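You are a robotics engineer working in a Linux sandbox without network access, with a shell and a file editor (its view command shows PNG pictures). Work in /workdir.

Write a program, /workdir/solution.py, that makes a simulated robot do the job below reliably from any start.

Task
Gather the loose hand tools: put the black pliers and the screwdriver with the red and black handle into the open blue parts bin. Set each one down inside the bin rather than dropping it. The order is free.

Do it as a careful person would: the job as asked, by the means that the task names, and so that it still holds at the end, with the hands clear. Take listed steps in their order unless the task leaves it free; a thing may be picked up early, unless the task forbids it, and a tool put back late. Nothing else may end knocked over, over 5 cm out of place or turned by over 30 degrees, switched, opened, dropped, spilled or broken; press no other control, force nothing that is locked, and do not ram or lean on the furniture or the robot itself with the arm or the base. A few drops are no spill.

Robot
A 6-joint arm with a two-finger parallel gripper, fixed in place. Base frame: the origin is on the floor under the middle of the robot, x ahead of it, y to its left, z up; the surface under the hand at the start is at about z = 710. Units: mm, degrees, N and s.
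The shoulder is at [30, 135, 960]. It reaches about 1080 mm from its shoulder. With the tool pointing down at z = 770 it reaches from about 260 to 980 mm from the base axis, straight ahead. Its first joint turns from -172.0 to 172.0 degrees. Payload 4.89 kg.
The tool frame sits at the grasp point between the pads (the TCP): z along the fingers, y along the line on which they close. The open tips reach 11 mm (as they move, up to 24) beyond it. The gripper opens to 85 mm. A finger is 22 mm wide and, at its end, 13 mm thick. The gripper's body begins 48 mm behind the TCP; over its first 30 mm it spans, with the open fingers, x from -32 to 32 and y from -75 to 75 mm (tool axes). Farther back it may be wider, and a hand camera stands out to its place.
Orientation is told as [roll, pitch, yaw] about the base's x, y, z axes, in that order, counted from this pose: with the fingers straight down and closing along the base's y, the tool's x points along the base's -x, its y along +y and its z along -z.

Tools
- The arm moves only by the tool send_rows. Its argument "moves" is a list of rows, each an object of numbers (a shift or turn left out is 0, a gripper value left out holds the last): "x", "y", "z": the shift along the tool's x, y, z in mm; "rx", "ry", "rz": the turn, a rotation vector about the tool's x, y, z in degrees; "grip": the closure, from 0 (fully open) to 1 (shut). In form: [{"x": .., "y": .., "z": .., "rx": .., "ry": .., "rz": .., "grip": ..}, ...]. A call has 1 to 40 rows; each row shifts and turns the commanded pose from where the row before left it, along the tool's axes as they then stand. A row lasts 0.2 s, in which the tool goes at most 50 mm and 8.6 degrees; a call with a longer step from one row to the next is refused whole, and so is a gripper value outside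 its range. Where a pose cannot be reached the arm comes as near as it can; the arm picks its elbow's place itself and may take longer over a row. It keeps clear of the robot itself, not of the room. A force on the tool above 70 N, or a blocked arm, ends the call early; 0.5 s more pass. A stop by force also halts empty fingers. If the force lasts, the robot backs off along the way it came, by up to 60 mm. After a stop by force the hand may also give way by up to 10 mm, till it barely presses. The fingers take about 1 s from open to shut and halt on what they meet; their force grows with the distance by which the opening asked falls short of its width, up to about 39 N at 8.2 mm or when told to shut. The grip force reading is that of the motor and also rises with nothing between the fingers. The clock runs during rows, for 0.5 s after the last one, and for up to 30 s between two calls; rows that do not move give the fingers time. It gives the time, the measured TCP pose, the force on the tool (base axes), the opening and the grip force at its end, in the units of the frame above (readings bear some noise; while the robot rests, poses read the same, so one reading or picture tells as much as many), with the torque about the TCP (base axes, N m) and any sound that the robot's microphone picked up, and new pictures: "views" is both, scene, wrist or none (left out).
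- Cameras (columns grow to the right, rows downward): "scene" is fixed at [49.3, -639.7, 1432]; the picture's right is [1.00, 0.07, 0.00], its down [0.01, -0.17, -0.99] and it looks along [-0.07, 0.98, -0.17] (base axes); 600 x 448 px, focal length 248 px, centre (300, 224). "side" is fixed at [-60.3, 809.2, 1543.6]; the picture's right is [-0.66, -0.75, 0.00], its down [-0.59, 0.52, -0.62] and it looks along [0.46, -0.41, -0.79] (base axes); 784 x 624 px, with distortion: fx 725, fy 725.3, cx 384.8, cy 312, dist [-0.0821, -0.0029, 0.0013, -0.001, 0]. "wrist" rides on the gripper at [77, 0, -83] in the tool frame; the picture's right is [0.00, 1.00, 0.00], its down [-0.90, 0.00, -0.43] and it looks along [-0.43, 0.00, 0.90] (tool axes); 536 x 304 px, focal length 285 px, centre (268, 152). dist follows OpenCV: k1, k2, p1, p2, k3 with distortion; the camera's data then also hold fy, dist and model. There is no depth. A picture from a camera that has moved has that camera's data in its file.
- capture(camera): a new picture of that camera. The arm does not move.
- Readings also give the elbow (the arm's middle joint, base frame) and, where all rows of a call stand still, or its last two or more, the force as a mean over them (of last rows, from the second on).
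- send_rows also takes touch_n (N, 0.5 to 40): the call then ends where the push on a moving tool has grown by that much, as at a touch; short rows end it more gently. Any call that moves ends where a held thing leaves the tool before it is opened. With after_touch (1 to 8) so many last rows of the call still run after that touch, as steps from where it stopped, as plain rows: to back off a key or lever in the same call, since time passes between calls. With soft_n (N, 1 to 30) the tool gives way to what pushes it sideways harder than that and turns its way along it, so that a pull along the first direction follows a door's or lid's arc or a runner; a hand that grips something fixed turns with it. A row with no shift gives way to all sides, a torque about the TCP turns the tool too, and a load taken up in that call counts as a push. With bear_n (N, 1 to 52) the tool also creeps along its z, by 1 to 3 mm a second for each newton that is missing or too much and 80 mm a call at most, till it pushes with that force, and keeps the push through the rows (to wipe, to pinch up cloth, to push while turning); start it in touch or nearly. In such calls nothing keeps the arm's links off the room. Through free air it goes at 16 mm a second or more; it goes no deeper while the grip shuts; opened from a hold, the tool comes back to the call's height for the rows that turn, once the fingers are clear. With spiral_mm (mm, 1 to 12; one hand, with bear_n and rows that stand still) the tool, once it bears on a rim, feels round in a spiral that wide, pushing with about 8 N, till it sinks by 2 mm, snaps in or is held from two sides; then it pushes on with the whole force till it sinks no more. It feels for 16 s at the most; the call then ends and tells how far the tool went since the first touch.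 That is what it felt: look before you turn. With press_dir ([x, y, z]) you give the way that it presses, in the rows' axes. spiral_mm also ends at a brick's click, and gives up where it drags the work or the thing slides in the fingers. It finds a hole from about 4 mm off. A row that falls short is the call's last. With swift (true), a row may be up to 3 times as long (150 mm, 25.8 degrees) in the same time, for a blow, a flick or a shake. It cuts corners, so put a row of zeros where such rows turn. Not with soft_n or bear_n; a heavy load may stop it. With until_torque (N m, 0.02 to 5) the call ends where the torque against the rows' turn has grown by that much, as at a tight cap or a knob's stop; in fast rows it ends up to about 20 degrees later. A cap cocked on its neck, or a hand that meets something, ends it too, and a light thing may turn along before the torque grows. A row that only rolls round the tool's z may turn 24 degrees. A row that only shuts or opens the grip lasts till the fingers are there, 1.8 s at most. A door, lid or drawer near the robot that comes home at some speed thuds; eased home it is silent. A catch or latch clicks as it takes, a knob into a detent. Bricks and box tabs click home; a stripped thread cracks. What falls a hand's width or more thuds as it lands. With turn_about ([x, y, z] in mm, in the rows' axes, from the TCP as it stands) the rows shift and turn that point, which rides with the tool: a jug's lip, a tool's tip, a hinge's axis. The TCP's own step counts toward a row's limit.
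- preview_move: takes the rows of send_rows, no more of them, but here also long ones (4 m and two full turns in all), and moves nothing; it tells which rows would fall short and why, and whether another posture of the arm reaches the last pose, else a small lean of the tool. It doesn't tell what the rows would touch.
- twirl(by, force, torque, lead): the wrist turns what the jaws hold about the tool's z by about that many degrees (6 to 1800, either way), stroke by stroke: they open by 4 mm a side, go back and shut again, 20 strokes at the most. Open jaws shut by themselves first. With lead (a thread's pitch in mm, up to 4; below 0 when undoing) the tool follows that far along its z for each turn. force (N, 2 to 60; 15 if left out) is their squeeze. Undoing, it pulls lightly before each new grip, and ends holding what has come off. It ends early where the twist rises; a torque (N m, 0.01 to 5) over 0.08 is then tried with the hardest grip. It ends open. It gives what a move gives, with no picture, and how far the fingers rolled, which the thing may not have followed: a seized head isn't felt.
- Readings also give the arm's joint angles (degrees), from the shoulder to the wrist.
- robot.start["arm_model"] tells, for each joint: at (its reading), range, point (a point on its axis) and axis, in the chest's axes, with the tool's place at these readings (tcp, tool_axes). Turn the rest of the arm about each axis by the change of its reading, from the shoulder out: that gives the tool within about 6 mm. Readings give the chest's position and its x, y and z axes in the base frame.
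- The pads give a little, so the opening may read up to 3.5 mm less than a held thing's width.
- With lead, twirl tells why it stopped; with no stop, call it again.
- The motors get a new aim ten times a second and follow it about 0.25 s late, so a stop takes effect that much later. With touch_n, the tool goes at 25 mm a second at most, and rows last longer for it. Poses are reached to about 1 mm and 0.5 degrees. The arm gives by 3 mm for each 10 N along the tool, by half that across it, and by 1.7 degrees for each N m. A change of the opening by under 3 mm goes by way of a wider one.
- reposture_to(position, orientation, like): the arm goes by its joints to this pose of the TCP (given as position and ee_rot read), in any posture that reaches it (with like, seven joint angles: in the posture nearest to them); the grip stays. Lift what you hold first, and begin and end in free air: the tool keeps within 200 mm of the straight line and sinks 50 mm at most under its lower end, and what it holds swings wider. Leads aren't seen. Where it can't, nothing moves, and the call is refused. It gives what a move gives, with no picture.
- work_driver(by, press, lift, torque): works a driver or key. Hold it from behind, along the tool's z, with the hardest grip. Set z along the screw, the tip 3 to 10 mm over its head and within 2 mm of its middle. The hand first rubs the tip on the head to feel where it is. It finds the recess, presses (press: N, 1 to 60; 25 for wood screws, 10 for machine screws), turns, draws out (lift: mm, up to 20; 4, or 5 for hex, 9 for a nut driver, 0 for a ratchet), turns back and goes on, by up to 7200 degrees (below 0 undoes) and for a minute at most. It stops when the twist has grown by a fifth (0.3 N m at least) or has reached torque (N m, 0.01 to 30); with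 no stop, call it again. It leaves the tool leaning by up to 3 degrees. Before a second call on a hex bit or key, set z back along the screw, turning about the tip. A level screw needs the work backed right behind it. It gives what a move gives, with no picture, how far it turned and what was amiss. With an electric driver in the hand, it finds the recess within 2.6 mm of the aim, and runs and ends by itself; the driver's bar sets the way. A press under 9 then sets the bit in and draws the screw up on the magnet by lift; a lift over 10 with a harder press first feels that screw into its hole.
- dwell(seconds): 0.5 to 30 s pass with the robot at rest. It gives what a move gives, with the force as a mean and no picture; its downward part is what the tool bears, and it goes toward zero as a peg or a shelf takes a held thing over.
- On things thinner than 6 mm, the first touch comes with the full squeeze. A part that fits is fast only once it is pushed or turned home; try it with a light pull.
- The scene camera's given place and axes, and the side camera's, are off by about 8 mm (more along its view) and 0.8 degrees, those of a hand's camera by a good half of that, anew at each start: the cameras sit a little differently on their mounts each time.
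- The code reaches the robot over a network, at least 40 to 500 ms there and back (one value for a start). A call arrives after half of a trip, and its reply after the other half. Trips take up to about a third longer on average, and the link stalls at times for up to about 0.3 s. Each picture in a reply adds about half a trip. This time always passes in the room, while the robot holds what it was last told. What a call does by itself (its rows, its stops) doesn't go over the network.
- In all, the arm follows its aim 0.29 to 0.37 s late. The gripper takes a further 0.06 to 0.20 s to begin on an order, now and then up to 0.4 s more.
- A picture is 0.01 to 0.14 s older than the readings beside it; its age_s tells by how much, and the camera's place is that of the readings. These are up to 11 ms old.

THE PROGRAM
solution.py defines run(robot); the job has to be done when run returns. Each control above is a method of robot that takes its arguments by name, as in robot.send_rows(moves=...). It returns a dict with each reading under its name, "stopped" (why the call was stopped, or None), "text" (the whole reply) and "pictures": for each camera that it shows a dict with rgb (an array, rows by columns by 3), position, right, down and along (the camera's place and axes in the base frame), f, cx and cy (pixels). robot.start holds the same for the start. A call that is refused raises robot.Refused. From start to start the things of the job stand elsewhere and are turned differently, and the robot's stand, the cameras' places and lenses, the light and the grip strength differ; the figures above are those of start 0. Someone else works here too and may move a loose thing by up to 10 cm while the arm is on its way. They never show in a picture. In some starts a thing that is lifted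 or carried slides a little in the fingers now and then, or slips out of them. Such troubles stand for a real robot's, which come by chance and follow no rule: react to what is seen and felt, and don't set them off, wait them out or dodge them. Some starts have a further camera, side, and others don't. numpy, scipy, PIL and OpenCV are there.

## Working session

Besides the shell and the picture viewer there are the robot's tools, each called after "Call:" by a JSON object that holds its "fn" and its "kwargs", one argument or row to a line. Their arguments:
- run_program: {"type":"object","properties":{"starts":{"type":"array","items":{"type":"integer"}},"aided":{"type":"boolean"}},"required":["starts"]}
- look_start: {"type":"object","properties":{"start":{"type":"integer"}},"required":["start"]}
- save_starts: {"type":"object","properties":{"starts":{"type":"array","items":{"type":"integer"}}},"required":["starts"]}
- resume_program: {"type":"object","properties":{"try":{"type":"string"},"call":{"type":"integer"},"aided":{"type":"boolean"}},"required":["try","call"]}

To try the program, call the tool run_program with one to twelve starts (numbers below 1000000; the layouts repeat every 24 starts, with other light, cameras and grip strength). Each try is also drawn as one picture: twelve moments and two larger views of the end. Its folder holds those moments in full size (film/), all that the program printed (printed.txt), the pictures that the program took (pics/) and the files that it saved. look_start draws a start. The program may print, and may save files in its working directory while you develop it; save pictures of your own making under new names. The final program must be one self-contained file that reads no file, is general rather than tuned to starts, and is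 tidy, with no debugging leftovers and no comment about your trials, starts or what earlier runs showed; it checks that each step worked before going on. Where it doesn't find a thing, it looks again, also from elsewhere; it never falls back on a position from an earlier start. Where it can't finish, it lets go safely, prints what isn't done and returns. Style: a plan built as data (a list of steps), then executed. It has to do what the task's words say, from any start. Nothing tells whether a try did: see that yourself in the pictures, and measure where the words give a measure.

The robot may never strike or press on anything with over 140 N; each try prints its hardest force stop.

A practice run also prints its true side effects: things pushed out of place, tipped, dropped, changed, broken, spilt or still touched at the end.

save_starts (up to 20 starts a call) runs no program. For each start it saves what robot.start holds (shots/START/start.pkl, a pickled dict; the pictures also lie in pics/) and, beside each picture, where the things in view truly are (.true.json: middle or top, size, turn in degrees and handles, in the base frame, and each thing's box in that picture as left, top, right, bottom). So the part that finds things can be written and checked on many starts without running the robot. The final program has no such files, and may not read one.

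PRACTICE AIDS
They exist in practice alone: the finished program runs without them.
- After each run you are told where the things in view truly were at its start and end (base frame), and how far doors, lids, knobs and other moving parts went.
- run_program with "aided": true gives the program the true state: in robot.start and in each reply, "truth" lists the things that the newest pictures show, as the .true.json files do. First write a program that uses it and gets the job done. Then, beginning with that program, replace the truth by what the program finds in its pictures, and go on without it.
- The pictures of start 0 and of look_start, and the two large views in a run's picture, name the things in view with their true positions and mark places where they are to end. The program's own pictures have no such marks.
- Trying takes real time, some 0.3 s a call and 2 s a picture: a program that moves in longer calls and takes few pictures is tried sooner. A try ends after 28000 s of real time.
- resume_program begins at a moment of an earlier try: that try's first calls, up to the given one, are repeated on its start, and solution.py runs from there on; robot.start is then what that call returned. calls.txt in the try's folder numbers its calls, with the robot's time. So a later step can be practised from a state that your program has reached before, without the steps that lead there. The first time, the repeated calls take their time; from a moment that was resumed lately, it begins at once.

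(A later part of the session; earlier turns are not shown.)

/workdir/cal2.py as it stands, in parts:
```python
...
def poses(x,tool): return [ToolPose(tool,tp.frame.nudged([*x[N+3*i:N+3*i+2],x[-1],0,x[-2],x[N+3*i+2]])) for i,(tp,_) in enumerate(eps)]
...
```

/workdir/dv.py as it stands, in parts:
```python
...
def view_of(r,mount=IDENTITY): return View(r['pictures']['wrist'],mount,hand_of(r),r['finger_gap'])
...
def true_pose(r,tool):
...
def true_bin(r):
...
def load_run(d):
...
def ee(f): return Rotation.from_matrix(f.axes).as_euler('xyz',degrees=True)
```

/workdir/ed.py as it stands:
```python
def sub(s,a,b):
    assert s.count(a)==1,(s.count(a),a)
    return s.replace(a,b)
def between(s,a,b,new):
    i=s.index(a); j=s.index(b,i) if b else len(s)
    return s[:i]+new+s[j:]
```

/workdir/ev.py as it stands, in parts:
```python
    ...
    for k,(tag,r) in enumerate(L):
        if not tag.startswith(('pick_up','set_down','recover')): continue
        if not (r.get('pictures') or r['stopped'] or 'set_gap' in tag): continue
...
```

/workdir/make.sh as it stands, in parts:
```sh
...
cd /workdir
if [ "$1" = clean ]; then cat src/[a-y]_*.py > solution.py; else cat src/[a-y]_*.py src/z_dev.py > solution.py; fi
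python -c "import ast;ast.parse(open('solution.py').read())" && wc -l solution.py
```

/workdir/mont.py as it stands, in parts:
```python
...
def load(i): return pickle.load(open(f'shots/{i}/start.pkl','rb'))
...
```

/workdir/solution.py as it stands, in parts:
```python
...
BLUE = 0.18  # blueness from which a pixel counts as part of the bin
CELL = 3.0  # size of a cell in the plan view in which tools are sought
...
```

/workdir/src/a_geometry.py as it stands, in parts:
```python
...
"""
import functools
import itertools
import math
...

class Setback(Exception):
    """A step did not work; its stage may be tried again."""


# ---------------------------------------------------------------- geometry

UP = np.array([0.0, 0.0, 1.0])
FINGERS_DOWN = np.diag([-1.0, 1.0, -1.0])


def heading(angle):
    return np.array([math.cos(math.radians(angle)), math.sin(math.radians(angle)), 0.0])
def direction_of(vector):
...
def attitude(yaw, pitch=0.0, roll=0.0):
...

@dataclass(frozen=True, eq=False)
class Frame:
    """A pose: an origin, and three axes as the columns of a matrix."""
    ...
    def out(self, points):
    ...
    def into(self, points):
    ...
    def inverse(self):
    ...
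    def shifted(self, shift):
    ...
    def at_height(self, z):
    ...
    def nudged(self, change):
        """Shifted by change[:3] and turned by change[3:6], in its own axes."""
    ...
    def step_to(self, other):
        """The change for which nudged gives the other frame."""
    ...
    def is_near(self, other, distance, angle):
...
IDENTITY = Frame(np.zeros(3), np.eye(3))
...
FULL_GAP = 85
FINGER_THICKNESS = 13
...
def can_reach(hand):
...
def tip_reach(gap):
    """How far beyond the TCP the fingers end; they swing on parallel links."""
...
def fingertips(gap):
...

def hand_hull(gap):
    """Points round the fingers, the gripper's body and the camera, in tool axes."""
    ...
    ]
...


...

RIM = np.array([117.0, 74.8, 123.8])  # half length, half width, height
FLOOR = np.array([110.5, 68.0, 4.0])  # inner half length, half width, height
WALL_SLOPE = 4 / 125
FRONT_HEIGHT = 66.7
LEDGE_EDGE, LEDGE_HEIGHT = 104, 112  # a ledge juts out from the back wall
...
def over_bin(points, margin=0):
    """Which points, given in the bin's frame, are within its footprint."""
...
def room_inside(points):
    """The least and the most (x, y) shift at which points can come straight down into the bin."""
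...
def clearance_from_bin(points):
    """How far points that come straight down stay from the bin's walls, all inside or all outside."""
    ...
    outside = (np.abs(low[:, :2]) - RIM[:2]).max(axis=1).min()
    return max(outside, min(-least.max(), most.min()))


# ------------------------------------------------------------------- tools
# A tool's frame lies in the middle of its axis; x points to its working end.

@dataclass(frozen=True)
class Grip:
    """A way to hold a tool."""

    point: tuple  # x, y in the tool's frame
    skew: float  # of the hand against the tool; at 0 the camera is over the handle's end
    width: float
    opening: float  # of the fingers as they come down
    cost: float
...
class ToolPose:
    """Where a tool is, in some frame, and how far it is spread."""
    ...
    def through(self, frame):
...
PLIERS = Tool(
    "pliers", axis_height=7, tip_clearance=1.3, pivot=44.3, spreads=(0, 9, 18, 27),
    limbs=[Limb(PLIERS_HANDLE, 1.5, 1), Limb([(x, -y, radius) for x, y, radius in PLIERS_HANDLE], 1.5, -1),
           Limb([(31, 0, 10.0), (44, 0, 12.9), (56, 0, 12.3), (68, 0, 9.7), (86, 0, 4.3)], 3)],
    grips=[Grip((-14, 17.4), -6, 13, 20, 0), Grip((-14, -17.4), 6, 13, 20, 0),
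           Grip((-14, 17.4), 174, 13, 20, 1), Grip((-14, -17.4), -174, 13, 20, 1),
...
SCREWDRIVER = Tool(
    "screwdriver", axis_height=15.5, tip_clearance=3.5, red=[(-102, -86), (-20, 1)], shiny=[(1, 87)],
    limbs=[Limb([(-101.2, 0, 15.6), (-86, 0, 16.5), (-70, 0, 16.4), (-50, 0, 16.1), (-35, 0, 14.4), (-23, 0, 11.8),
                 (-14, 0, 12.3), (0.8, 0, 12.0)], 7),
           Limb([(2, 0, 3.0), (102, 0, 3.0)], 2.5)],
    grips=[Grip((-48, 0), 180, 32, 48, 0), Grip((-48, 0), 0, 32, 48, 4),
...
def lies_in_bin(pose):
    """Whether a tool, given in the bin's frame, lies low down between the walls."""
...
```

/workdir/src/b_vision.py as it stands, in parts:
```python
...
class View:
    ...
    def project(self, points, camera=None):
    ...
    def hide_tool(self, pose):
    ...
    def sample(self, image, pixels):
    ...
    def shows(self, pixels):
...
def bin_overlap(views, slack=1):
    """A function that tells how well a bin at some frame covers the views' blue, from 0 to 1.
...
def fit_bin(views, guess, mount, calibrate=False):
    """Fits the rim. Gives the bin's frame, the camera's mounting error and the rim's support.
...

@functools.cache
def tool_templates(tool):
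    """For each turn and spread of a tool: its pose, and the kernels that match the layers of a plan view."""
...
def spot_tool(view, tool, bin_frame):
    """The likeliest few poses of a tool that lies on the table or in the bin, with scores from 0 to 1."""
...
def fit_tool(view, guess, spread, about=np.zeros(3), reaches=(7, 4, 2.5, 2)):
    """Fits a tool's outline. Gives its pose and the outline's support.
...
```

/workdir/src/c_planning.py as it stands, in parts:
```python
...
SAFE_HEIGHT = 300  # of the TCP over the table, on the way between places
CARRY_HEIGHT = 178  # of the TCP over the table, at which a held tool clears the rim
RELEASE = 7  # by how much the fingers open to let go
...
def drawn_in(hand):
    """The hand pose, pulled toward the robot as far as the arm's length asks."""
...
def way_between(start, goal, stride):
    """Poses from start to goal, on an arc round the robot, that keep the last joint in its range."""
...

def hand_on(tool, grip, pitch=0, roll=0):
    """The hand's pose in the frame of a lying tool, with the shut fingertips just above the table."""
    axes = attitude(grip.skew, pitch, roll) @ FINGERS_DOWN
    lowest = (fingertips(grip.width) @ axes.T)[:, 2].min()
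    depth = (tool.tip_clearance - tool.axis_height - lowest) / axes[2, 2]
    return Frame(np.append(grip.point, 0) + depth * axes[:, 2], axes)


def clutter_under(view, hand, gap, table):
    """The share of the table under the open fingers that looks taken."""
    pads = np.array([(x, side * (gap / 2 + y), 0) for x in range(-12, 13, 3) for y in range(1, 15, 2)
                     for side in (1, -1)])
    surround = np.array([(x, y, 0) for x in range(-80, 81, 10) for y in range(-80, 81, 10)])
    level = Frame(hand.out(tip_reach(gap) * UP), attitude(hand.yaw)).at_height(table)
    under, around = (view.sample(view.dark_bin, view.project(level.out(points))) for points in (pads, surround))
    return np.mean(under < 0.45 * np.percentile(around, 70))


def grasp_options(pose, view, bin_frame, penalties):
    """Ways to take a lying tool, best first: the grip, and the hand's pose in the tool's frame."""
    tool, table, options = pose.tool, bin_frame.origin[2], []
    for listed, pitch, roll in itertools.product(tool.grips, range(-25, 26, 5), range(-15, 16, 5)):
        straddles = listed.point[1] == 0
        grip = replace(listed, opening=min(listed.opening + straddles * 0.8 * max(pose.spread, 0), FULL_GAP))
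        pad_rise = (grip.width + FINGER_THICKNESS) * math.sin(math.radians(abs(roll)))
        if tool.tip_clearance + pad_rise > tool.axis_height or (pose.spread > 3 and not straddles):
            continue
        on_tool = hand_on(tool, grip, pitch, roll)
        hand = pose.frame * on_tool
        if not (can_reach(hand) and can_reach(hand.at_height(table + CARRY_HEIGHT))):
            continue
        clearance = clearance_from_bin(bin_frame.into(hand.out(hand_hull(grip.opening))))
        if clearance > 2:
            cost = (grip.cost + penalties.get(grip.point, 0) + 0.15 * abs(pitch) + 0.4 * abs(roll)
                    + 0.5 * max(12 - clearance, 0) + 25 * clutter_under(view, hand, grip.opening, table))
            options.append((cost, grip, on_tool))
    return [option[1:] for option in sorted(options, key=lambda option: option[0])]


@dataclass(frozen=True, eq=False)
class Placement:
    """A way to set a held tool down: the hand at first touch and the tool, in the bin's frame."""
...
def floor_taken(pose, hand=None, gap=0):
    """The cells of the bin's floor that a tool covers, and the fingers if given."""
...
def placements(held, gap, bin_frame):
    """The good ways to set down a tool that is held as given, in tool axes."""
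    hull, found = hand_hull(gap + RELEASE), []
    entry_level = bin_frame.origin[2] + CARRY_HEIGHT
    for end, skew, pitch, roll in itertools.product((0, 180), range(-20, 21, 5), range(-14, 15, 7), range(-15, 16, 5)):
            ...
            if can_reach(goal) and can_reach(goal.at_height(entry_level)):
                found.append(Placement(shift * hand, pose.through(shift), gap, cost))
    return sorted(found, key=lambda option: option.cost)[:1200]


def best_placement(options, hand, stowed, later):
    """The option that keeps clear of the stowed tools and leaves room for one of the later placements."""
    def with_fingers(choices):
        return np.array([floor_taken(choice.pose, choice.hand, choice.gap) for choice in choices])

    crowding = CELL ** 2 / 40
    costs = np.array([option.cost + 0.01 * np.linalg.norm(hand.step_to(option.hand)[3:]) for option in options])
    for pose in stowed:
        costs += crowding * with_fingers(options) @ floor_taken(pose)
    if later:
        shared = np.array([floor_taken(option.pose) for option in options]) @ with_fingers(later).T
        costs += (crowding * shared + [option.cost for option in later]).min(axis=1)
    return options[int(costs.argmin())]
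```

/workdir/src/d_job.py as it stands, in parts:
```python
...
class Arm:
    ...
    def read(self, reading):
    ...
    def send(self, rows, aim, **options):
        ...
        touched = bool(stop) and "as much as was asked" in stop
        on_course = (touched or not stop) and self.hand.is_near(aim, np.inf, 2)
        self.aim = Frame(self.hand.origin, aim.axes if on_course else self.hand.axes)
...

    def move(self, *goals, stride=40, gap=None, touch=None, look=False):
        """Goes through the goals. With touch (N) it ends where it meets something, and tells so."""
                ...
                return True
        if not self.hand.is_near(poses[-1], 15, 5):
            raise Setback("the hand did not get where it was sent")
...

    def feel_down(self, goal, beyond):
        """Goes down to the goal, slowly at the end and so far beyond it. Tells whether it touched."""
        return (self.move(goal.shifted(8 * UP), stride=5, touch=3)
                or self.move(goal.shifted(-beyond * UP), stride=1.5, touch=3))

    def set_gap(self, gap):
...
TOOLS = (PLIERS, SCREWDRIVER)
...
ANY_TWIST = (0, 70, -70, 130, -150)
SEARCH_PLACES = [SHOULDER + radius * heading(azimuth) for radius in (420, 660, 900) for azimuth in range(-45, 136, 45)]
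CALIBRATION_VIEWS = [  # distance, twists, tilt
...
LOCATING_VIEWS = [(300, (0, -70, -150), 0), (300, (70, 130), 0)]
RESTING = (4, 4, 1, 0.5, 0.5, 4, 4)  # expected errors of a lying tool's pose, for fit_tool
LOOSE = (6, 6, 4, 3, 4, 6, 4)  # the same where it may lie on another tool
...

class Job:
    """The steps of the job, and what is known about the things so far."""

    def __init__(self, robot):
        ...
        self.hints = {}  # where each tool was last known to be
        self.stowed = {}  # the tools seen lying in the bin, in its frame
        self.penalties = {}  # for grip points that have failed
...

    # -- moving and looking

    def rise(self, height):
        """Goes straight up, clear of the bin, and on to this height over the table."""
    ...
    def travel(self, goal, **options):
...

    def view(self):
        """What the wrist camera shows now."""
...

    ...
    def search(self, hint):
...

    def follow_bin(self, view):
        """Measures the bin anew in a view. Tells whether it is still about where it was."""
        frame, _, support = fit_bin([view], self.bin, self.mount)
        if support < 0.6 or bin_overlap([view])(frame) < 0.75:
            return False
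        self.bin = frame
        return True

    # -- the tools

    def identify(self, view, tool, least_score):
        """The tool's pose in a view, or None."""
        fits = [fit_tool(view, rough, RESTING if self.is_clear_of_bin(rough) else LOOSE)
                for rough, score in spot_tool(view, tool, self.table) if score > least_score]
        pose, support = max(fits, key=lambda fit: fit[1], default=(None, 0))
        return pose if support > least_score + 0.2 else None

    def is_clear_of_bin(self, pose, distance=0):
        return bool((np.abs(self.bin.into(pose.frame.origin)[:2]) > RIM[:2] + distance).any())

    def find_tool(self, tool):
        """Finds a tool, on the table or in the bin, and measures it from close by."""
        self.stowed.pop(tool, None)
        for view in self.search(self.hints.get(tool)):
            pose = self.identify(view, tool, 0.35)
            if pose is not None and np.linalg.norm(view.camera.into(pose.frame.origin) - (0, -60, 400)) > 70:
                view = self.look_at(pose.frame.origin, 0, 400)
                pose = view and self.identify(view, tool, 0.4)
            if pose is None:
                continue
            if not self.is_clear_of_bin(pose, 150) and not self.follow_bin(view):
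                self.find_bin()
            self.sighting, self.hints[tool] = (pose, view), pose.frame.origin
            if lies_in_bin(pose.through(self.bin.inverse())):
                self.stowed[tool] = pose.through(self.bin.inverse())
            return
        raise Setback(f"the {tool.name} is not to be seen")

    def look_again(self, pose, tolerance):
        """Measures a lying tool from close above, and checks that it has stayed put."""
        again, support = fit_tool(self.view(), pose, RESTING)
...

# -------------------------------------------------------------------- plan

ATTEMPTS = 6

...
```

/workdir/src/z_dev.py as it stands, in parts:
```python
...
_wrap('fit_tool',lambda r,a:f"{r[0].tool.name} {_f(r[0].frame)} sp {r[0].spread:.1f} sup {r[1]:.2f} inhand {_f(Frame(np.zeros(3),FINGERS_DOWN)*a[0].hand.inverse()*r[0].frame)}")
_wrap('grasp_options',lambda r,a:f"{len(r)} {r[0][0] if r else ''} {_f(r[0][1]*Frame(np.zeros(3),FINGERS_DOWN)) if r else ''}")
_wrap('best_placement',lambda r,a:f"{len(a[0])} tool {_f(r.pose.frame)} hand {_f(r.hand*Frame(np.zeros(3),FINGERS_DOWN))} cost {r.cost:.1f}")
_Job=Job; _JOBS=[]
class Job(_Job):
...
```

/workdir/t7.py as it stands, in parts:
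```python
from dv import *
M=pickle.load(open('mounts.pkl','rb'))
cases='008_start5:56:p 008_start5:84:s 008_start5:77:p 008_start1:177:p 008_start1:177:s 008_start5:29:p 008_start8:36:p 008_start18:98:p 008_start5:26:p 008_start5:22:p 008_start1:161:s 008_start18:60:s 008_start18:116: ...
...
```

```bash
cd /workdir && python - <<'EOF'
from ed import *
p='src/a_geometry.py'; s=open(p).read()
s=sub(s,'RIM = np.array([117.0, 74.8, 123.8])','RIM = np.array([117.1, 74.9, 123.6])').replace('FRONT_HEIGHT = 66.7','FRONT_HEIGHT = 66.5')
s=sub(s,'''class Setback(Exception):
    """A step did not work; its stage may be tried again."""
''','''class Setback(Exception):
    """A step did not work; its stage may be tried again."""

    weight = 2  # how much of a stage's patience it uses up


class Slip(Setback):
    """The held tool has left the fingers."""

    weight = 1
''')
s=sub(s,'''    return max(outside, min(-least.max(), most.min()))
''','''    return max(outside, min(-least.max(), most.min()))


def shift_off_walls(points):
    """The level shift after which points can go straight up without catching on the bin."""
    if over_bin(points.mean(axis=0)):
        least, most = room_inside(points)
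        margin = np.minimum((most - least) / 2, 4)
        return np.append(np.clip(0, least + margin, most - margin), 0)
    beyond = np.abs(points[:, :2]) - RIM[:2]
    nearest = beyond.max(axis=1).argmin()
    axis = beyond[nearest].argmax()
    return max(12 - beyond[nearest, axis], 0) * np.sign(points[nearest, axis]) * np.eye(3)[axis]
''')
open(p,'w').write(s)

p='src/c_planning.py'; s=open(p).read()
s=between(s,'def hand_on','@dataclass(frozen=True, eq=False)\nclass Placement','''def hand_on(tool, grip, pitch=0, roll=0):
    """The hand's pose in the frame of a lying tool, with the shut fingertips just above the table."""
    axes = attitude(grip.skew, pitch, roll) @ FINGERS_DOWN
    lowest = (fingertips(grip.width) @ axes.T)[:, 2].min()
    depth = (tool.tip_clearance - tool.axis_height - lowest) / axes[2, 2]
    return Frame(np.append(grip.point, 0) + depth * axes[:, 2], axes)


def clutter_under(view, hand, gap):
    """The share of the ground under the open fingers that looks taken."""
    pads = np.array([(x, side * (gap / 2 + y), 0) for x in range(-12, 13, 3) for y in range(1, 15, 2)
                     for side in (1, -1)])
    surround = np.array([(x, y, 0) for x in range(-80, 81, 10) for y in range(-80, 81, 10)])
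    level = Frame(hand.out(tip_reach(gap) * UP), attitude(hand.yaw))
    under, around = (view.sample(view.dark_tools, view.project(level.out(points))) for points in (pads, surround))
    return np.mean(under < 0.45 * np.percentile(around, 70))


@dataclass(frozen=True, eq=False)
class Grasp:
    """A way to take a lying tool."""

    grip: Grip
    hand: Frame  # in the tool's frame
    held: ToolPose  # in tool axes, once the fingers have shut and turned the tool into line
    cost: float


def grasps(pose, penalties):
    """All ways to set the fingers round a lying tool, the plainest first."""
    tool, found = pose.tool, []
    for listed, pitch, roll in itertools.product(tool.grips, range(-30, 31, 5), range(-20, 21, 5)):
        straddles = listed.point[1] == 0
        pad_rise = (listed.width + FINGER_THICKNESS - tool.axis_height) * math.sin(math.radians(abs(roll)))
        if tool.tip_clearance + pad_rise > tool.axis_height - 2 or (pose.spread > 3 and not straddles):
            continue
        hand = hand_on(tool, listed, pitch, roll)
        held = ToolPose(tool, hand.inverse())
        about_grip = IDENTITY.shifted(np.append(listed.point, 0))
        for twist in (0, 12, -12, 24, -24) if straddles else (0,):
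            wider = straddles * 0.8 * max(pose.spread, 0) + 0.6 * abs(twist)
            grip = replace(listed, opening=min(listed.opening + wider, FULL_GAP))
            cost = grip.cost + penalties[grip.point] + 0.15 * abs(pitch) + 0.4 * abs(roll) + 0.5 * abs(twist)
            twisted = about_grip.nudged([0, 0, 0, 0, 0, twist]) * about_grip.inverse() * hand
            found.append(Grasp(grip, twisted, held, cost))
    return sorted(found, key=lambda grasp: grasp.cost)


def best_grasp(pose, view, bin_frame, penalties):
    """The best way to take a lying tool from which it can be set down in the bin, or None."""
    @functools.cache
    def leads_into_bin(held, gap):
        return any(placements(held, gap, bin_frame))

    best = None
    for grasp in grasps(pose, penalties):
        if best is not None and grasp.cost >= best.cost:
            break
        hand, opening = pose.frame * grasp.hand, grasp.grip.opening
        clearance = clearance_from_bin(bin_frame.into(hand.out(hand_hull(opening))))
        if clearance > 1.5 and can_reach(hand) and can_reach(hand.at_height(bin_frame.origin[2] + CARRY_HEIGHT)):
            cost = grasp.cost + 25 * clutter_under(view, hand, opening) + 30 / clearance
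            if (best is None or cost < best.cost) and leads_into_bin(grasp.held, grasp.grip.width):
                best = replace(grasp, cost=cost)
    return best


''')
s=sub(s,'''    """The good ways to set down a tool that is held as given, in tool axes."""
    hull, found = hand_hull(gap + RELEASE), []
''','''    """The ways to set down a tool that is held as given, in tool axes."""
    hull = hand_hull(gap + RELEASE)
''')
s=sub(s,'''                found.append(Placement(shift * hand, pose.through(shift), gap, cost))
    return sorted(found, key=lambda option: option.cost)[:1200]
''','''                yield Placement(shift * hand, pose.through(shift), gap, cost)
''')
s=between(s,'def best_placement',None,'''def best_placement(options, hand, stowed, later):
    """The option that keeps clear of the stowed tools and leaves room for one of the later placements, or None."""
    def with_fingers(choices):
        return np.array([floor_taken(choice.pose, choice.hand, choice.gap) for choice in choices])

    options, later = (heapq.nsmallest(1200, choices, key=lambda choice: choice.cost) for choices in (options, later))
    if not options:
        return None
    crowding = CELL ** 2 / 40
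    costs = np.array([option.cost + 0.01 * np.linalg.norm(hand.step_to(option.hand)[3:]) for option in options])
    for pose in stowed:
        costs += crowding * with_fingers(options) @ floor_taken(pose)
    if later:
        shared = np.array([floor_taken(option.pose) for option in options]) @ with_fingers(later).T
        costs += (crowding * shared + [option.cost for option in later]).min(axis=1)
    return options[int(costs.argmin())]


''')
open(p,'w').write(s)
p='src/a_geometry.py'; s=open(p).read()
s=sub(s,'import functools\n','import collections\nimport functools\nimport heapq\n')
s=sub(s,'def hand_hull(gap):','@functools.cache\ndef hand_hull(gap):')
open(p,'w').write(s)

p='src/d_job.py'; s=open(p).read()
s=between(s,'        on_course = ','    def move(','''        error = self.hand.origin - aim.origin
        if (stop and not touched) or not self.hand.is_near(aim.shifted(touched * error[2] * UP), 5, 2):
            self.aim = self.hand
        else:
            self.aim = aim.shifted(error * (0.4, 0.4, 1 if touched else 0.4))
        if stop and "held thing left" in stop:
            raise Slip("it slipped out of the fingers")
        if stop and not touched:
            raise Setback(f"the move was stopped ({stop})")
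        return touched

''')
s=sub(s,'''        if not self.hand.is_near(poses[-1], 15, 5):''','''        if not look and not self.hand.is_near(poses[-1], 15, 5):''')
s=sub(s,'for azimuth in range(-45, 136, 45)]','for azimuth in (-45, 0, 45, 90)]')
s=between(s,'RESTING = ','class Job','''FROM_AFAR = (4, 4, 0.2, 0.1, 0.1, 4, 4)  # expected errors of a lying tool's pose, for fit_tool
FROM_CLOSE_BY = (4, 4, 1.5, 0.3, 0.7, 4, 4)
IN_THE_HAND = (4, 1.5, 2, 1, 2, 2, 2)


''')
s=between(s,'        self.stowed = {}','    # -- moving','''        self.in_bin = {}  # the tools seen lying in the bin, in its frame
        self.fallen = set()  # the tools that have slipped out and not been set down since
        self.penalties = collections.defaultdict(float)  # for grip points that have failed
        self.sighting = None  # the tool to be taken next, and the view that showed it
        self.grasp = None
        self.held = None  # the tool in the hand, in tool axes
        self.taken_from = None

    def is_stowed(self, tool):
        return tool in self.in_bin and tool not in self.fallen

''')
s=sub(s,'''    def view(self):''','''    def carry(self, goal, **options):
        """Goes to a pose so high that the held tool stays above the bin's rim on the way."""
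        start = self.arm.aim
        lowest = min(self.held.through(hand).hull()[:, 2].min() for hand in (start, *way_between(start, goal, 30)))
        sag = self.table + RIM[2] + 15 - lowest
        detour = [drawn_in(hand.shifted((sag + 5) * UP)) for hand in (start, goal) if sag > 0]
        self.arm.move(*detour, goal, stride=30, **options)

    def view(self):''')
s=between(s,'    def follow_bin','# -------------------------------------------------------------------- plan','''    def follow_bin(self, view):
        """Measures the bin anew if the view shows enough of its rim. Tells whether it is still about where it was."""
        frame, _, support = fit_bin([view], self.bin, self.mount)
        overlap = bin_overlap([view], slack=150)
        if support > 0.6 and overlap(frame) > 0.75:
            self.bin = frame
            return True
        return overlap(self.bin) > 0.9

    # -- the tools

    def identify(self, view, tool, least_merit):
        """The tool's pose in a view, or None."""
        if view.shows(view.project(self.bin.origin[None])).all() and not self.follow_bin(view):
            self.find_bin()
        best, found = least_merit, None
        for rough, score in spot_tool(view, tool, self.bin):
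            if score > least_merit - 0.1:
                pose, support = fit_tool(view, rough, FROM_AFAR)
                if (score + support) / 2 > best:
                    best, found = (score + support) / 2, pose
        return found

    def find_tool(self, tool):
        """Finds a tool, on the table or in the bin, and measures it from straight above."""
        self.in_bin.pop(tool, None)
        for view in self.search(self.hints.get(tool)):
            pose = self.identify(view, tool, 0.44)
            if pose is None:
                continue
            place = self.bin.origin if over_bin(self.bin.into(pose.frame.origin)) else pose.frame.origin
            if np.linalg.norm(view.camera.into(place) - (0, -60, 400)) > 50:
                view = self.look_at(place, 0, 400)
            pose = view and self.identify(view, tool, 0.56)
            if pose is not None:
                self.sighting, self.hints[tool] = (pose, view), place
                if lies_in_bin(pose.through(self.bin.inverse())):
                    self.in_bin[tool] = pose.through(self.bin.inverse())
                return
        raise Setback("it is not to be seen")

    def look_again(self, pose, tolerance):
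        """Measures a lying tool from close above, and checks that it has stayed put."""
        again, support = fit_tool(self.view(), pose, FROM_CLOSE_BY)
        if support < 0.5 or np.linalg.norm(pose.frame.step_to(again.frame)[[0, 1, 5]]) > tolerance:
            raise Setback("it is no longer where it was seen")
        return again

    def blame(self, reason):
        """Gives up this attempt, and makes its grip point a worse choice for the next."""
        self.penalties[self.grasp.grip.point] += 3
        raise Setback(reason)

    def reach_for(self, tool):
        """Sets the open fingers round the tool, at a height that they find by feeling for the ground."""
        pose, view = self.sighting
        self.grasp = grasp = best_grasp(pose, view, self.bin, self.penalties)
        if grasp is None:
            raise Setback("the hand has no way to take it")
        hover = (2 * tool.axis_height + 15) * UP
        tips_over_ground = grasp.hand.out(fingertips(grasp.grip.opening))[:, 2].min() + tool.axis_height

        goal = pose.frame * grasp.hand
        self.travel(goal.at_height(self.table + CARRY_HEIGHT), gap=grasp.grip.opening)
        if self.arm.move(goal.shifted(hover), stride=5, touch=3, look=True):
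            self.blame("something is in the hand's way")
        pose = self.look_again(pose, 12)

        goal = Frame(pose.frame.out(grasp.hand.origin), attitude(pose.frame.yaw) @ grasp.hand.axes)
        self.arm.move(goal.shifted(hover), stride=5)
        if self.arm.feel_down(goal.shifted(-tips_over_ground * UP), 6):
            height = self.arm.hand.origin[2] + max(tips_over_ground, 1)
            if height > goal.origin[2] + tool.axis_height / 2 + 3:
                self.blame("the fingers did not come down beside it")
            goal = goal.at_height(height)
        self.arm.move(goal, stride=3, look=True)
        self.look_again(pose, 6)

    def pick_up(self, tool):
        """Closes the fingers on the tool and lifts it clear of the bin."""
        grip = self.grasp.grip
        self.arm.set_gap(0)
        if abs(self.arm.gap - grip.width) > 7:
            self.arm.set_gap(grip.opening)
            self.blame("the fingers did not close on it")
        self.held, hand = self.grasp.held, self.arm.aim
        self.in_bin.pop(tool, None)
        outline = hand.out(np.concatenate([self.held.hull(), hand_hull(grip.width)]))
        self.taken_from = hand.shifted(self.bin.axes @ shift_off_walls(self.bin.into(outline)))
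        self.arm.move(self.taken_from.shifted(12 * UP), self.taken_from.at_height(self.table + CARRY_HEIGHT),
                      stride=15, look=True)
        self.measure_held(self.view())

    def is_holding(self):
        return self.held is not None and self.arm.gap > self.grasp.grip.width / 2

    def measure_held(self, view):
        """Finds how the tool now lies in the fingers; it may have slid, or swung about the pinch."""
        if not self.is_holding():
            raise Slip("it slipped out of the fingers")
        pinch, fits = np.append(self.grasp.grip.point, 0), []
        for pitch in (0, 12, -12, 25, -25, 40, -40):
            swung = self.grasp.held.frame * Frame(pinch, attitude(0, pitch)) * IDENTITY.shifted(-pinch)
            pose, support = fit_tool(view, replace(self.held, frame=view.hand * swung), IN_THE_HAND, pinch)
            fits.append((support - 0.003 * abs(pitch), pose))
            if support > 0.75:
                break
        merit, pose = max(fits, key=lambda fit: fit[0])
        if merit < 0.35:
            self.blame("it does not lie in the fingers as it should")
        self.held = pose.through(view.hand.inverse())

    def choose_placement(self):
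        later = [placements(ToolPose(other, hand_on(other, other.grips[0]).inverse()), other.grips[0].width, self.bin)
                 for other in TOOLS[TOOLS.index(self.held.tool) + 1:] if other not in self.in_bin]
        choice = best_placement(placements(self.held, self.arm.gap, self.bin), self.bin.inverse() * self.arm.hand,
                                self.in_bin.values(), itertools.chain(*later))
        if choice is None:
            self.blame("it does not fit into the bin as it is held")
        return choice

    def line_up(self):
        """Carries the tool over the bin, looks at both, and gives the hand's pose at the floor."""
        checked = False
        for _ in range(6):
            goal = self.bin * self.choose_placement().hand
            entry = goal.at_height(self.table + CARRY_HEIGHT)
            if checked and self.arm.hand.is_near(entry, 30, 30):
                self.arm.move(entry, stride=10)
                return goal
            self.carry(entry, look=True)
            view = self.view()
            self.measure_held(view)
            view.hide_tool(self.held.through(view.hand))
            checked = self.follow_bin(view)
            if not checked:
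                self.find_bin()
        raise Setback("the hand could not be lined up with the bin")

    def rests_in_bin(self):
        """Whether the held tool is down between the bin's walls, with blue floor round it."""
        view = self.view()
        self.measure_held(view)
        pose = self.held.through(view.hand)
        view.hide_tool(pose)
        beside = view.project(pose.frame.out(np.array(list(itertools.product(range(-80, 81, 5), range(-40, 41, 5), [0])))))
        blue = view.sample(view.blueness, beside[view.shows(beside)]) > BLUE
        return lies_in_bin(pose.through(self.bin.inverse())) and blue.sum() > 0.4 * len(blue)

    def set_down(self, tool):
        """Lowers the held tool into the bin until it rests there, and lets go."""
        for _ in range(4):
            goal = self.line_up()
            touched = self.arm.feel_down(goal, 25)
            if touched and self.arm.hand.origin[2] < goal.origin[2] + 20 and self.rests_in_bin():
                self.hints[tool] = self.bin.origin
                self.fallen.discard(tool)
                self.let_go()
                return
            self.rise(CARRY_HEIGHT)
        raise Setback("it did not come to rest on the bin's floor")

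    def let_go(self):
        self.arm.set_gap(self.arm.gap + RELEASE)
        self.held = None
        self.rise(SAFE_HEIGHT)

    def put_back(self):
        """Lays the held tool down where it was taken or, if something is in the way there, farther from the bin."""
        away = heading(direction_of(self.taken_from.origin - self.bin.origin))
        for distance in (0, 30, 60):
            place = self.taken_from.shifted(distance * away)
            self.carry(place.at_height(self.table + CARRY_HEIGHT))
            self.arm.feel_down(place, 10, force=8)
            if self.arm.hand.origin[2] < place.origin[2] + 20:
                self.hints[self.held.tool] = place.origin
                self.let_go()
                return
            self.rise(CARRY_HEIGHT)

    def recover(self):
        """Frees the hand after a setback and takes it up, clear of the things."""
        for _ in range(3):
            if self.held and not self.is_holding():
                self.fallen.add(self.held.tool)
                self.penalties[self.grasp.grip.point] += 0.5
                self.hints[self.held.tool], self.held = self.arm.hand.origin, None
            try:
                self.rise(CARRY_HEIGHT)
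                if self.held is None:
                    return
                self.put_back()
            except Setback as setback:
                print(f"While freeing the hand: {setback}.")


''')
s=sub(s,'''    def feel_down(self, goal, beyond):''','''    def feel_down(self, goal, beyond, force=3):''')
s=sub(s,'''stride=5, touch=3)
                or self.move(goal.shifted(-beyond * UP), stride=1.5, touch=3))''','''stride=5, touch=force)
                or self.move(goal.shifted(-beyond * UP), stride=1.5, touch=force))''')
s=between(s,'ATTEMPTS = 6',None,'''PATIENCE = 16  # the weight of the setbacks after which a stage is given up


@dataclass(frozen=True)
class Stage:
    """Steps that are run in order, and begun again after a setback, until the goal holds."""

    goal: str
    holds: object
    steps: list


def build_plan(job):
    def stow(tool, goal):
        steps = [job.find_tool, job.reach_for, job.pick_up, job.set_down, job.find_tool]
        return Stage(goal, lambda: job.is_stowed(tool), [functools.partial(step, tool) for step in steps])

    return [
        Stage("find the bin", lambda: job.bin is not None, [job.find_bin]),
        stow(PLIERS, "put the pair of pliers into the bin"),
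        stow(SCREWDRIVER, "put the screwdriver into the bin"),
        stow(PLIERS, "see that the pair of pliers is still in the bin"),
    ]


def carry_out(stage, job):
    patience = PATIENCE
    while patience > 0:
        try:
            for step in stage.steps:
                step()
                if stage.holds():
                    return True
            raise Setback("it is not where it was put")
        except Setback as setback:
            print(f"Trying to {stage.goal}: {setback}.")
            patience -= setback.weight
            job.recover()
    return False


def run(robot):
    job = Job(robot)
    for stage in build_plan(job):
        if (not carry_out(stage, job) and job.bin is None) or job.held:
            break
    for tool in TOOLS:
        if job.is_stowed(tool):
            print(f"Done: {tool.name} set down in the bin.")
        elif tool in job.in_bin:
            print(f"Not done: {tool.name} fell into the bin and could not be taken up again to be set down.")
        else:
            print(f"Not done: {tool.name} not in the bin.")
''')
open(p,'w').write(s)

p='src/z_dev.py'; s=open(p).read()
s=between(s,"_wrap('grasp_options'","_Job=Job",'''_wrap('best_grasp',lambda r,a:r and f"{r.grip.point} sk {r.grip.skew} op {r.grip.opening:.0f} {_f(r.hand*Frame(np.zeros(3),FINGERS_DOWN))} cost {r.cost:.1f}")
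_wrap('best_placement',lambda r,a:r and f"tool {_f(r.pose.frame)} hand {_f(r.hand*Frame(np.zeros(3),FINGERS_DOWN))} cost {r.cost:.1f}")
''')
open(p,'w').write(s)
EOF
sed -i "s/('pick_up','set_down','recover')/('reach_for','pick_up','set_down','recover')/" ev.py; ./make.sh
cat > t8.py <<'EOF'
from dv import *
M=pickle.load(open('mounts.pkl','rb'))
C={}
for a in '008_start1:177:p 008_start1:177:s 008_start5:56:p 008_start5:84:s 008_start8:36:p 008_start18:81:s 008_start18:46:s 008_start7:9:p'.split():
    d,k,t=a.split(':'); d='runs/'+d; t=PLIERS if t=='p' else SCREWDRIVER; k=int(k)
    if d not in C: C[d]=load_run(d)[0]
    L=C[d]; r=L[k][1]; v=view_of(r,IDENTITY.nudged(M[d][3:])); tb=[b for b in (true_bin(x[1]) for x in L[:k+1]) if b][-1]
    p=true_pose(r,t); p=replace(p,frame=p.frame.at_height(710+t.axis_height+4*over_bin(tb.into(p.frame.origin)))); t0=time.time(); g=best_grasp(p,v,tb,collections.defaultdict(float))
    q=p.through(tb.inverse()).frame
    print(a,q.origin,round(q.yaw),g and (g.grip,ee(g.hand*Frame(np.zeros(3),FINGERS_DOWN)),round(g.cost,1)),round(time.time()-t0,1))
EOF
python t8.py
```

```text
1283 solution.py
008_start1:177:p [-44.5  -6.   11. ] -137 (Grip(point=(-14, 17.4), skew=174, width=13, opening=20.0, cost=1), array([ -5.,  10., 174.]), np.float64(21.0)) 0.2
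008_start1:177:s [ 5.4  3.3 19.5] 166 (Grip(point=(-48, 0), skew=180, width=32, opening=48.0, cost=0), array([ -5., -10., 180.]), np.float64(11.9)) 0.6
008_start5:56:p [18.3 -7.4 11. ] -161 (Grip(point=(-14, 17.4), skew=-6, width=13, opening=20.0, cost=0), array([10., -5., -6.]), np.float64(8.9)) 0.2
008_start5:84:s [-6.6 19.2 19.5] 22 (Grip(point=(-32, 0), skew=180, width=29, opening=46.0, cost=5), array([ -5.,   0., 180.]), np.float64(23.5)) 1.0
008_start8:36:p [15.3 -6.2 11. ] -161 (Grip(point=(-14, -17.4), skew=6, width=13, opening=20.0, cost=0), array([-5., 10.,  6.]), np.float64(7.1)) 1.1
008_start18:81:s [-109.4 -173.9   15.5] -83 (Grip(point=(-48, 0), skew=180, width=32, opening=48.0, cost=0), array([  0., -15., 180.]), np.float64(3.5)) 0.4
008_start18:46:s [ -91.6 -137.8   15.5] -59 (Grip(point=(-32, 0), skew=180, width=29, opening=46.0, cost=5), array([  0., -20., 180.]), np.float64(22.7)) 1.2
008_start7:9:p [135.9 200.8   7. ] 156 (Grip(point=(-14, -17.4), skew=6, width=13, opening=20.0, cost=0), array([0., 0., 6.]), np.float64(0.6)) 0.1
```

Call:
{"fn": "run_program", "kwargs": {
  "starts": [1,18,7,5],
  "aided": true
}}

```text
start 1: the program ran to its end; ended at 279 s after 67 calls; force stops 0; side effects: none; picture: runs/009_start1/film.png
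truly, at the start (base frame, mm): black pliers middle [606.0, 676.0, 717.0], turned -120.0 degrees; parts bin top [311.0, 876.0, 714.0], turned -140.0 degrees; cross screwdriver middle [355.0, 528.0, 725.0], turned -68.0 degrees; marker pen middle [127.0, 552.0, 719.0], turned -45.0 degrees; parts bin middle [311.0, 876.0, 772.0], turned -140.0 degrees; pliers handle middle [618.0, 661.0, 717.0], turned to -0.0 degrees (shut 0.0, open 30.0)
truly, at the end (base frame, mm): black pliers middle [313.0, 856.0, 721.0], turned 115.0 degrees; parts bin top [313.0, 877.0, 714.0], turned -139.0 degrees; cross screwdriver middle [336.0, 897.0, 722.0], turned 123.0 degrees; parts bin middle [313.0, 877.0, 772.0], turned -139.0 degrees; pliers handle middle [293.0, 855.0, 721.0], turned to 0.1 degrees (shut 0.0, open 30.0); marker pen middle [127.0, 552.0, 719.0], turned -45.0 degrees
truly, parts that move: pliers handle turns from 0 (shut) to 30 (open) degrees: -0 at the start, -0 to 2.4 on the way, 0.1 at the end; orange box lid turns from 0 (shut) to 120 (open) degrees: 2 at the start, 2 to 2 on the way, 2 at the end; black laptop lid turns from 0 (shut) to 105 (open) degrees: 107 at the start, 107 to 107 on the way, 107 at the end; space bar slides from 0 (shut) to 2 (open) mm: -0 at the start, -0 to -0 on the way, -0 at the end
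Trying to put the screwdriver into the bin: it is no longer where it was seen.
Trying to put the screwdriver into the bin: it slipped out of the fingers.
Done: pliers set down in the bin.
Done: screwdriver set down in the bin.

start 18: the program ran to its end; ended at 416 s after 100 calls; force stops 0; side effects: none; picture: runs/009_start18/film.png
truly, at the start (base frame, mm): black pliers middle [642.0, 641.0, 717.0], turned -120.0 degrees; parts bin top [332.0, 891.0, 714.0], turned 147.0 degrees; cross screwdriver middle [389.0, 283.0, 725.0], turned 71.0 degrees; space bar middle [714.0, 411.0, 731.0], slid to -0.0 (shut 0.0, open 2.0); marker pen middle [163.0, 516.0, 719.0], turned -45.0 degrees; pliers handle middle [654.0, 625.0, 717.0], turned to -0.0 degrees (shut 0.0, open 30.0); laptop charging plug middle [698.0, 581.0, 722.0], turned 117.0 degrees; blue circuit board middle [686.0, 598.0, 714.0], turned 31.0 degrees; black laptop middle [753.0, 396.0, 720.0], turned -60.0 degrees
truly, at the end (base frame, mm): black pliers middle [353.0, 860.0, 721.0], turned 77.0 degrees; parts bin top [332.0, 891.0, 714.0], turned 147.0 degrees; cross screwdriver middle [307.0, 907.0, 726.0], turned 71.0 degrees; parts bin middle [332.0, 891.0, 772.0], turned 147.0 degrees; pliers handle middle [337.0, 872.0, 721.0], turned to 0.0 degrees (shut 0.0, open 30.0)
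truly, parts that move: space bar slides from 0 (shut) to 2 (open) mm: -0 at the start, -0 to -0 on the way, -0 at the end; pliers handle turns from 0 (shut) to 30 (open) degrees: -0 at the start, -0 to -0 on the way, 0 at the end; orange box lid turns from 0 (shut) to 120 (open) degrees: 2 at the start, 2 to 2 on the way, 2 at the end; black laptop lid turns from 0 (shut) to 105 (open) degrees: 107 at the start, 107 to 107 on the way, 107 at the end
Trying to put the screwdriver into the bin: it slipped out of the fingers.
Trying to put the screwdriver into the bin: it slipped out of the fingers.
Trying to put the screwdriver into the bin: it slipped out of the fingers.
Trying to put the screwdriver into the bin: it slipped out of the fingers.
Trying to put the screwdriver into the bin: it slipped out of the fingers.
Done: pliers set down in the bin.
Done: screwdriver set down in the bin.

start 7: the program ran to its end; ended at 277 s after 62 calls; force stops 0; side effects: none; picture: runs/009_start7/film.png
truly, at the start (base frame, mm): black pliers middle [642.0, 570.0, 717.0], turned -120.0 degrees; parts bin top [462.0, 723.0, 714.0], turned -6.0 degrees; cross screwdriver middle [307.0, 242.0, 725.0], turned -13.0 degrees; marker pen middle [163.0, 445.0, 719.0], turned -45.0 degrees; parts bin middle [462.0, 723.0, 772.0], turned -6.0 degrees
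truly, at the end (base frame, mm): black pliers middle [477.0, 707.0, 721.0], turned -117.0 degrees; parts bin top [462.0, 723.0, 714.0], turned -6.0 degrees; cross screwdriver middle [445.0, 726.0, 729.0], turned -112.0 degrees; parts bin middle [462.0, 723.0, 772.0], turned -6.0 degrees; pliers handle middle [490.0, 692.0, 721.0], turned to 0.1 degrees (shut 0.0, open 30.0); orange box lid middle [695.0, 845.0, 766.0], turned to 2.0 degrees (shut 0.0, open 120.0); cut cable tie middle [684.0, 715.0, 711.0]; cut cable tie middle [699.0, 711.0, 711.0]; orange box middle [700.0, 849.0, 736.0], turned -59.0 degrees; blue circuit board middle [686.0, 528.0, 714.0], turned 31.0 degrees; laptop charging cord middle [729.0, 601.0, 716.0]
truly, parts that move: orange box lid turns from 0 (shut) to 120 (open) degrees: 2 at the start, 2 to 2 on the way, 2 at the end; pliers handle turns from 0 (shut) to 30 (open) degrees: -0 at the start, -0 to 0.3 on the way, 0.1 at the end; black laptop lid turns from 0 (shut) to 105 (open) degrees: 107 at the start, 107 to 107 on the way, 107 at the end; space bar slides from 0 (shut) to 2 (open) mm: -0 at the start, -0 to -0 on the way, -0 at the end
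Trying to put the screwdriver into the bin: it is no longer where it was seen.
Done: pliers set down in the bin.
Done: screwdriver set down in the bin.

start 5: the program ran to its end; ended at 340 s after 74 calls; force stops 0; side effects: none; picture: runs/009_start5/film.png
truly, at the start (base frame, mm): black pliers middle [606.0, 676.0, 717.0], turned -120.0 degrees; parts bin top [240.0, 819.0, 714.0], turned -76.0 degrees; cross screwdriver middle [420.0, 701.0, 725.0], turned 59.0 degrees; marker pen middle [127.0, 552.0, 719.0], turned -45.0 degrees; parts bin middle [240.0, 819.0, 772.0], turned -76.0 degrees; pliers handle middle [618.0, 661.0, 717.0], turned to -0.0 degrees (shut 0.0, open 30.0); space bar middle [678.0, 447.0, 731.0], slid to -0.0 (shut 0.0, open 2.0)
truly, at the end (base frame, mm): black pliers middle [212.0, 846.0, 721.0], turned -146.0 degrees; parts bin top [240.0, 818.0, 714.0], turned -76.0 degrees; cross screwdriver middle [246.0, 811.0, 729.0], turned 35.0 degrees; parts bin middle [240.0, 818.0, 772.0], turned -76.0 degrees; pliers handle middle [216.0, 827.0, 721.0], turned to 0.0 degrees (shut 0.0, open 30.0); marker pen middle [127.0, 552.0, 719.0], turned -45.0 degrees
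truly, parts that move: pliers handle turns from 0 (shut) to 30 (open) degrees: -0 at the start, -0 to 0.1 on the way, 0 at the end; space bar slides from 0 (shut) to 2 (open) mm: -0 at the start, -0 to -0 on the way, -0 at the end; black laptop lid turns from 0 (shut) to 105 (open) degrees: 107 at the start, 107 to 107 on the way, 107 at the end; orange box lid turns from 0 (shut) to 120 (open) degrees: 2 at the start, 2 to 2 on the way, 2 at the end
Trying to put the screwdriver into the bin: it is no longer where it was seen.
Done: pliers set down in the bin.
Done: screwdriver set down in the bin.
```

```bash
cd /workdir && python ev.py 009_start1 009_start18 | grep -v 'set_gap' | cut -c1-190
```

```text
== 009_start1
16 reach_for z 765 [0, 0] gap 19.8 0   pli in hand [15, -10, -48] z717 t0 | sup 0.94 inhand [16.0,-16.3,-48.3] [-0.2,-1.0,6.4]
19 reach_for/feel_down z 734 [0, 0] gap 19.8 0 TOUCH  pli in hand [15, -10, -17] z717 t0 | 
20 reach_for z 735 [0, 0] gap 19.8 0   pli in hand [15, -10, -18] z717 t0 | sup 0.81 inhand [15.8,-16.2,-19.0] [-0.3,-1.5,6.0]
22 pick_up z 885 [0, 0] gap 13.3 21   pli in hand [15, -9, -18] z867 t4 | sup 0.79 inhand [16.0,-15.4,-20.2] [0.8,-0.4,5.6]
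23 set_down/line_up/carry z 888 [4, 1] gap 13.3 22   pli in hand [15, -9, -19] z868 t8 | sup 0.96 inhand [15.1,-16.0,-19.9] [1.6,-0.8,6.4]
26 set_down/feel_down z 747 [3, 1] gap 12.5 22 TOUCH  pli in hand [15, -9, -21] z726 t12 | 
27 down/rests_in_bin/view z 748 [3, 1] gap 12.5 22   pli in hand [15, -9, -20] z727 t12 | sup 0.94 inhand [15.2,-15.7,-22.6] [2.5,-1.4,6.4]
35 reach_for z 782 [0, 0] gap 47.9 0   scr in hand [-12, -79, -56] z725 t0 | sup 0.00 inhand [-47.5,-1.2,-56.9] [-0.0,-0.0,-179.7]
41 reach_for z 783 [0, 0] gap 48.0 0   scr in hand [-50, 0, -58] z725 t0 | sup 1.00 inhand [-49.0,-1.0,-57.9] [-0.1,0.2,-179.8]
44 reach_for/feel_down z 731 [0, 0] gap 48.4 0 TOUCH  scr in hand [-49, 0, -6] z725 t0 | 
45 reach_for z 737 [0, 0] gap 48.4 0   scr in hand [-50, 1, -12] z725 t0 | sup 1.00 inhand [-49.4,0.3,-12.8] [-0.1,0.7,-179.8]
47 pick_up z 886 [0, 0] gap 0.0 16 LEFT 13:  scr in hand [-65, 18, -169] z718 t173 | 
52 reach_for z 782 [0, 0] gap 49.0 0   scr in hand [-49, 0, -63] z718 t173 | sup 1.00 inhand [-48.9,-0.4,-56.6] [0.1,0.2,-179.8]
55 reach_for/feel_down z 731 [0, 0] gap 49.0 0 TOUCH  scr in hand [-49, 0, -13] z718 t173 | 
56 reach_for z 737 [0, 0] gap 49.0 0   scr in hand [-48, 0, -19] z718 t173 | sup 1.00 inhand [-48.1,0.0,-12.6] [0.1,0.7,-179.9]
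58 pick_up z 886 [0, 0] gap 33.6 22   scr in hand [-48, 1, -20] z866 t173 | sup 0.88 inhand [-48.8,-0.1,-11.7] [-0.0,0.0,179.6]
59 set_down/line_up/carry z 887 [15, -7] gap 33.1 22   pli in hand [-44, -79, -146] z721 t0 scr in hand [-48, 1, -20] z862 t161 | sup 0.82 inhand [-51.8,-0.2,-7.5] [0.0,-1.7,179.8]
62 set_down/feel_down z 744 [15, -8] gap 33.1 22 TOUCH  pli in hand [-28, -40, -8] z721 t0 scr in hand [-48, 2, -14] z724 t165 | 
63 down/rests_in_bin/view z 744 [15, -8] gap 33.1 22   pli in hand [-28, -40, -8] z721 t0 scr in hand [-48, 2, -14] z724 t165 | sup 0.86 inhand [-50.8,1.2,-5.9] [0.0,-3.7,178.7]
== 009_start18
13 reach_for z 765 [0, 0] gap 20.2 0   pli in hand [17, 22, -48] z717 t0 | sup 0.96 inhand [16.0,15.5,-48.0] [-0.0,-0.4,-6.0]
16 reach_for/feel_down z 737 [0, 0] gap 20.2 0 TOUCH  pli in hand [17, 22, -20] z717 t0 | 
17 reach_for z 738 [0, 0] gap 20.2 0   pli in hand [17, 22, -21] z717 t0 | sup 0.91 inhand [15.9,15.9,-21.4] [0.1,-0.3,-6.0]
19 pick_up z 887 [0, 0] gap 13.0 37   pli in hand [16, 23, -21] z866 t0 | sup 0.95 inhand [15.6,16.1,-21.4] [0.4,-0.1,-4.7]
20 set_down/line_up/carry z 887 [5, 7] gap 13.0 37   pli in hand [16, 23, -22] z865 t7 | sup 0.95 inhand [15.4,15.3,-21.4] [-0.7,0.0,-4.5]
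23 set_down/feel_down z 744 [6, 6] gap 12.8 37 TOUCH  pli in hand [17, 22, -23] z722 t4 | 
24 down/rests_in_bin/view z 745 [6, 6] gap 12.8 37   pli in hand [17, 22, -23] z722 t4 | sup 0.94 inhand [16.4,14.2,-22.4] [-1.3,-3.3,-4.2]
36 reach_for z 781 [0, 0] gap 47.9 0   scr in hand [-49, 1, -56] z725 t0 | sup 0.98 inhand [-48.7,0.5,-56.3] [-0.0,0.4,179.5]
39 reach_for/feel_down z 731 [0, 0] gap 47.9 0 TOUCH  scr in hand [-49, 0, -6] z725 t0 | 
40 reach_for z 736 [0, 0] gap 47.9 0   scr in hand [-49, 1, -11] z725 t0 | sup 0.96 inhand [-49.3,0.4,-11.3] [-0.0,0.8,179.8]
42 pick_up z 889 [0, 0] gap 33.4 37   scr in hand [-49, 0, -12] z877 t0 | sup 0.86 inhand [-49.1,-0.1,-10.6] [-0.0,0.5,179.2]
43 set_down/line_up/carry z 887 [-4, 0] gap 0.0 30 LEFT 24:  pli in hand [-106, -19, -168] z721 t0 scr in hand [-7, 139, -160] z718 t157 | 
49 reach_for z 782 [0, 0] gap 48.2 0   scr in hand [-49, -2, -64] z718 t157 | sup 0.98 inhand [-49.2,-0.7,-57.2] [0.2,0.2,179.9]
52 reach_for/feel_down z 731 [0, 0] gap 48.2 0 TOUCH  scr in hand [-48, -1, -13] z718 t157 | 
53 reach_for z 737 [0, 0] gap 48.2 0   scr in hand [-48, -1, -19] z718 t157 | sup 0.97 inhand [-48.5,-0.4,-12.1] [0.2,0.6,179.9]
55 pick_up z 888 [0, 0] gap 0.0 13   scr in hand [-69, 35, -162] z726 t13 | 
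61 reach_for z 782 [0, 0] gap 48.4 0   scr in hand [-48, -1, -57] z725 t0 | sup 0.99 inhand [-47.5,-0.4,-57.0] [0.1,0.3,179.5]
64 reach_for/feel_down z 731 [0, 0] gap 48.4 0 TOUCH  scr in hand [-48, 0, -6] z725 t0 | 
65 reach_for z 737 [0, 0] gap 48.4 0   scr in hand [-48, 0, -12] z725 t0 | sup 0.99 inhand [-47.3,-0.3,-11.4] [0.1,0.5,179.9]
67 pick_up z 813 [0, 0] gap 0.1 24 LEFT 8:   scr in hand [-47, -3, -88] z725 t0 | 
73 reach_for z 783 [0, 0] gap 48.4 0   scr in hand [-48, -1, -58] z725 t0 | sup 0.96 inhand [-47.9,-0.8,-57.3] [0.1,0.5,-180.0]
76 reach_for/feel_down z 731 [0, 0] gap 48.4 0 TOUCH  scr in hand [-48, -1, -6] z725 t0 | 
77 reach_for z 736 [0, 0] gap 48.4 0   scr in hand [-48, 0, -11] z725 t0 | sup 0.99 inhand [-47.8,0.3,-10.9] [0.1,0.6,180.0]
79 pick_up z 888 [0, 0] gap 0.0 30 LEFT 13:  scr in hand [-48, -24, -166] z722 t101 | 
84 reach_for z 782 [0, 0] gap 47.9 0   scr in hand [-51, 4, -60] z722 t101 | sup 0.92 inhand [-45.4,-0.7,-61.7] [0.1,-0.1,-179.7]
87 reach_for/feel_down z 731 [0, 0] gap 47.9 1 TOUCH  scr in hand [-54, 4, -9] z722 t101 | 
88 reach_for z 736 [0, 0] gap 47.9 0   scr in hand [-54, 5, -14] z722 t101 | sup 0.99 inhand [-50.5,0.0,-16.7] [0.1,0.9,-179.7]
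90 pick_up z 887 [0, 0] gap 29.8 37   scr in hand [-53, 5, -14] z873 t100 | sup 0.88 inhand [-52.1,-0.4,-15.7] [0.0,1.5,-179.7]
91 set_down/line_up/carry z 888 [-5, 1] gap 29.6 37   pli in hand [-16, 65, -162] z721 t0 scr in hand [-53, 4, -17] z872 t103 | sup 0.93 inhand [-52.2,0.1,-15.6] [-0.0,1.6,178.7]
94 set_down/feel_down z 742 [-15, 2] gap 29.6 37 TOUCH  pli in hand [-21, 59, -7] z721 t0 scr in hand [-53, 4, -18] z726 t112 | 
95 down/rests_in_bin/view z 742 [-15, 2] gap 29.6 36   pli in hand [-21, 59, -7] z721 t0 scr in hand [-53, 4, -18] z726 t112 | sup 0.93 inhand [-52.4,-0.6,-15.4] [-0.0,1.5,179.9]
```

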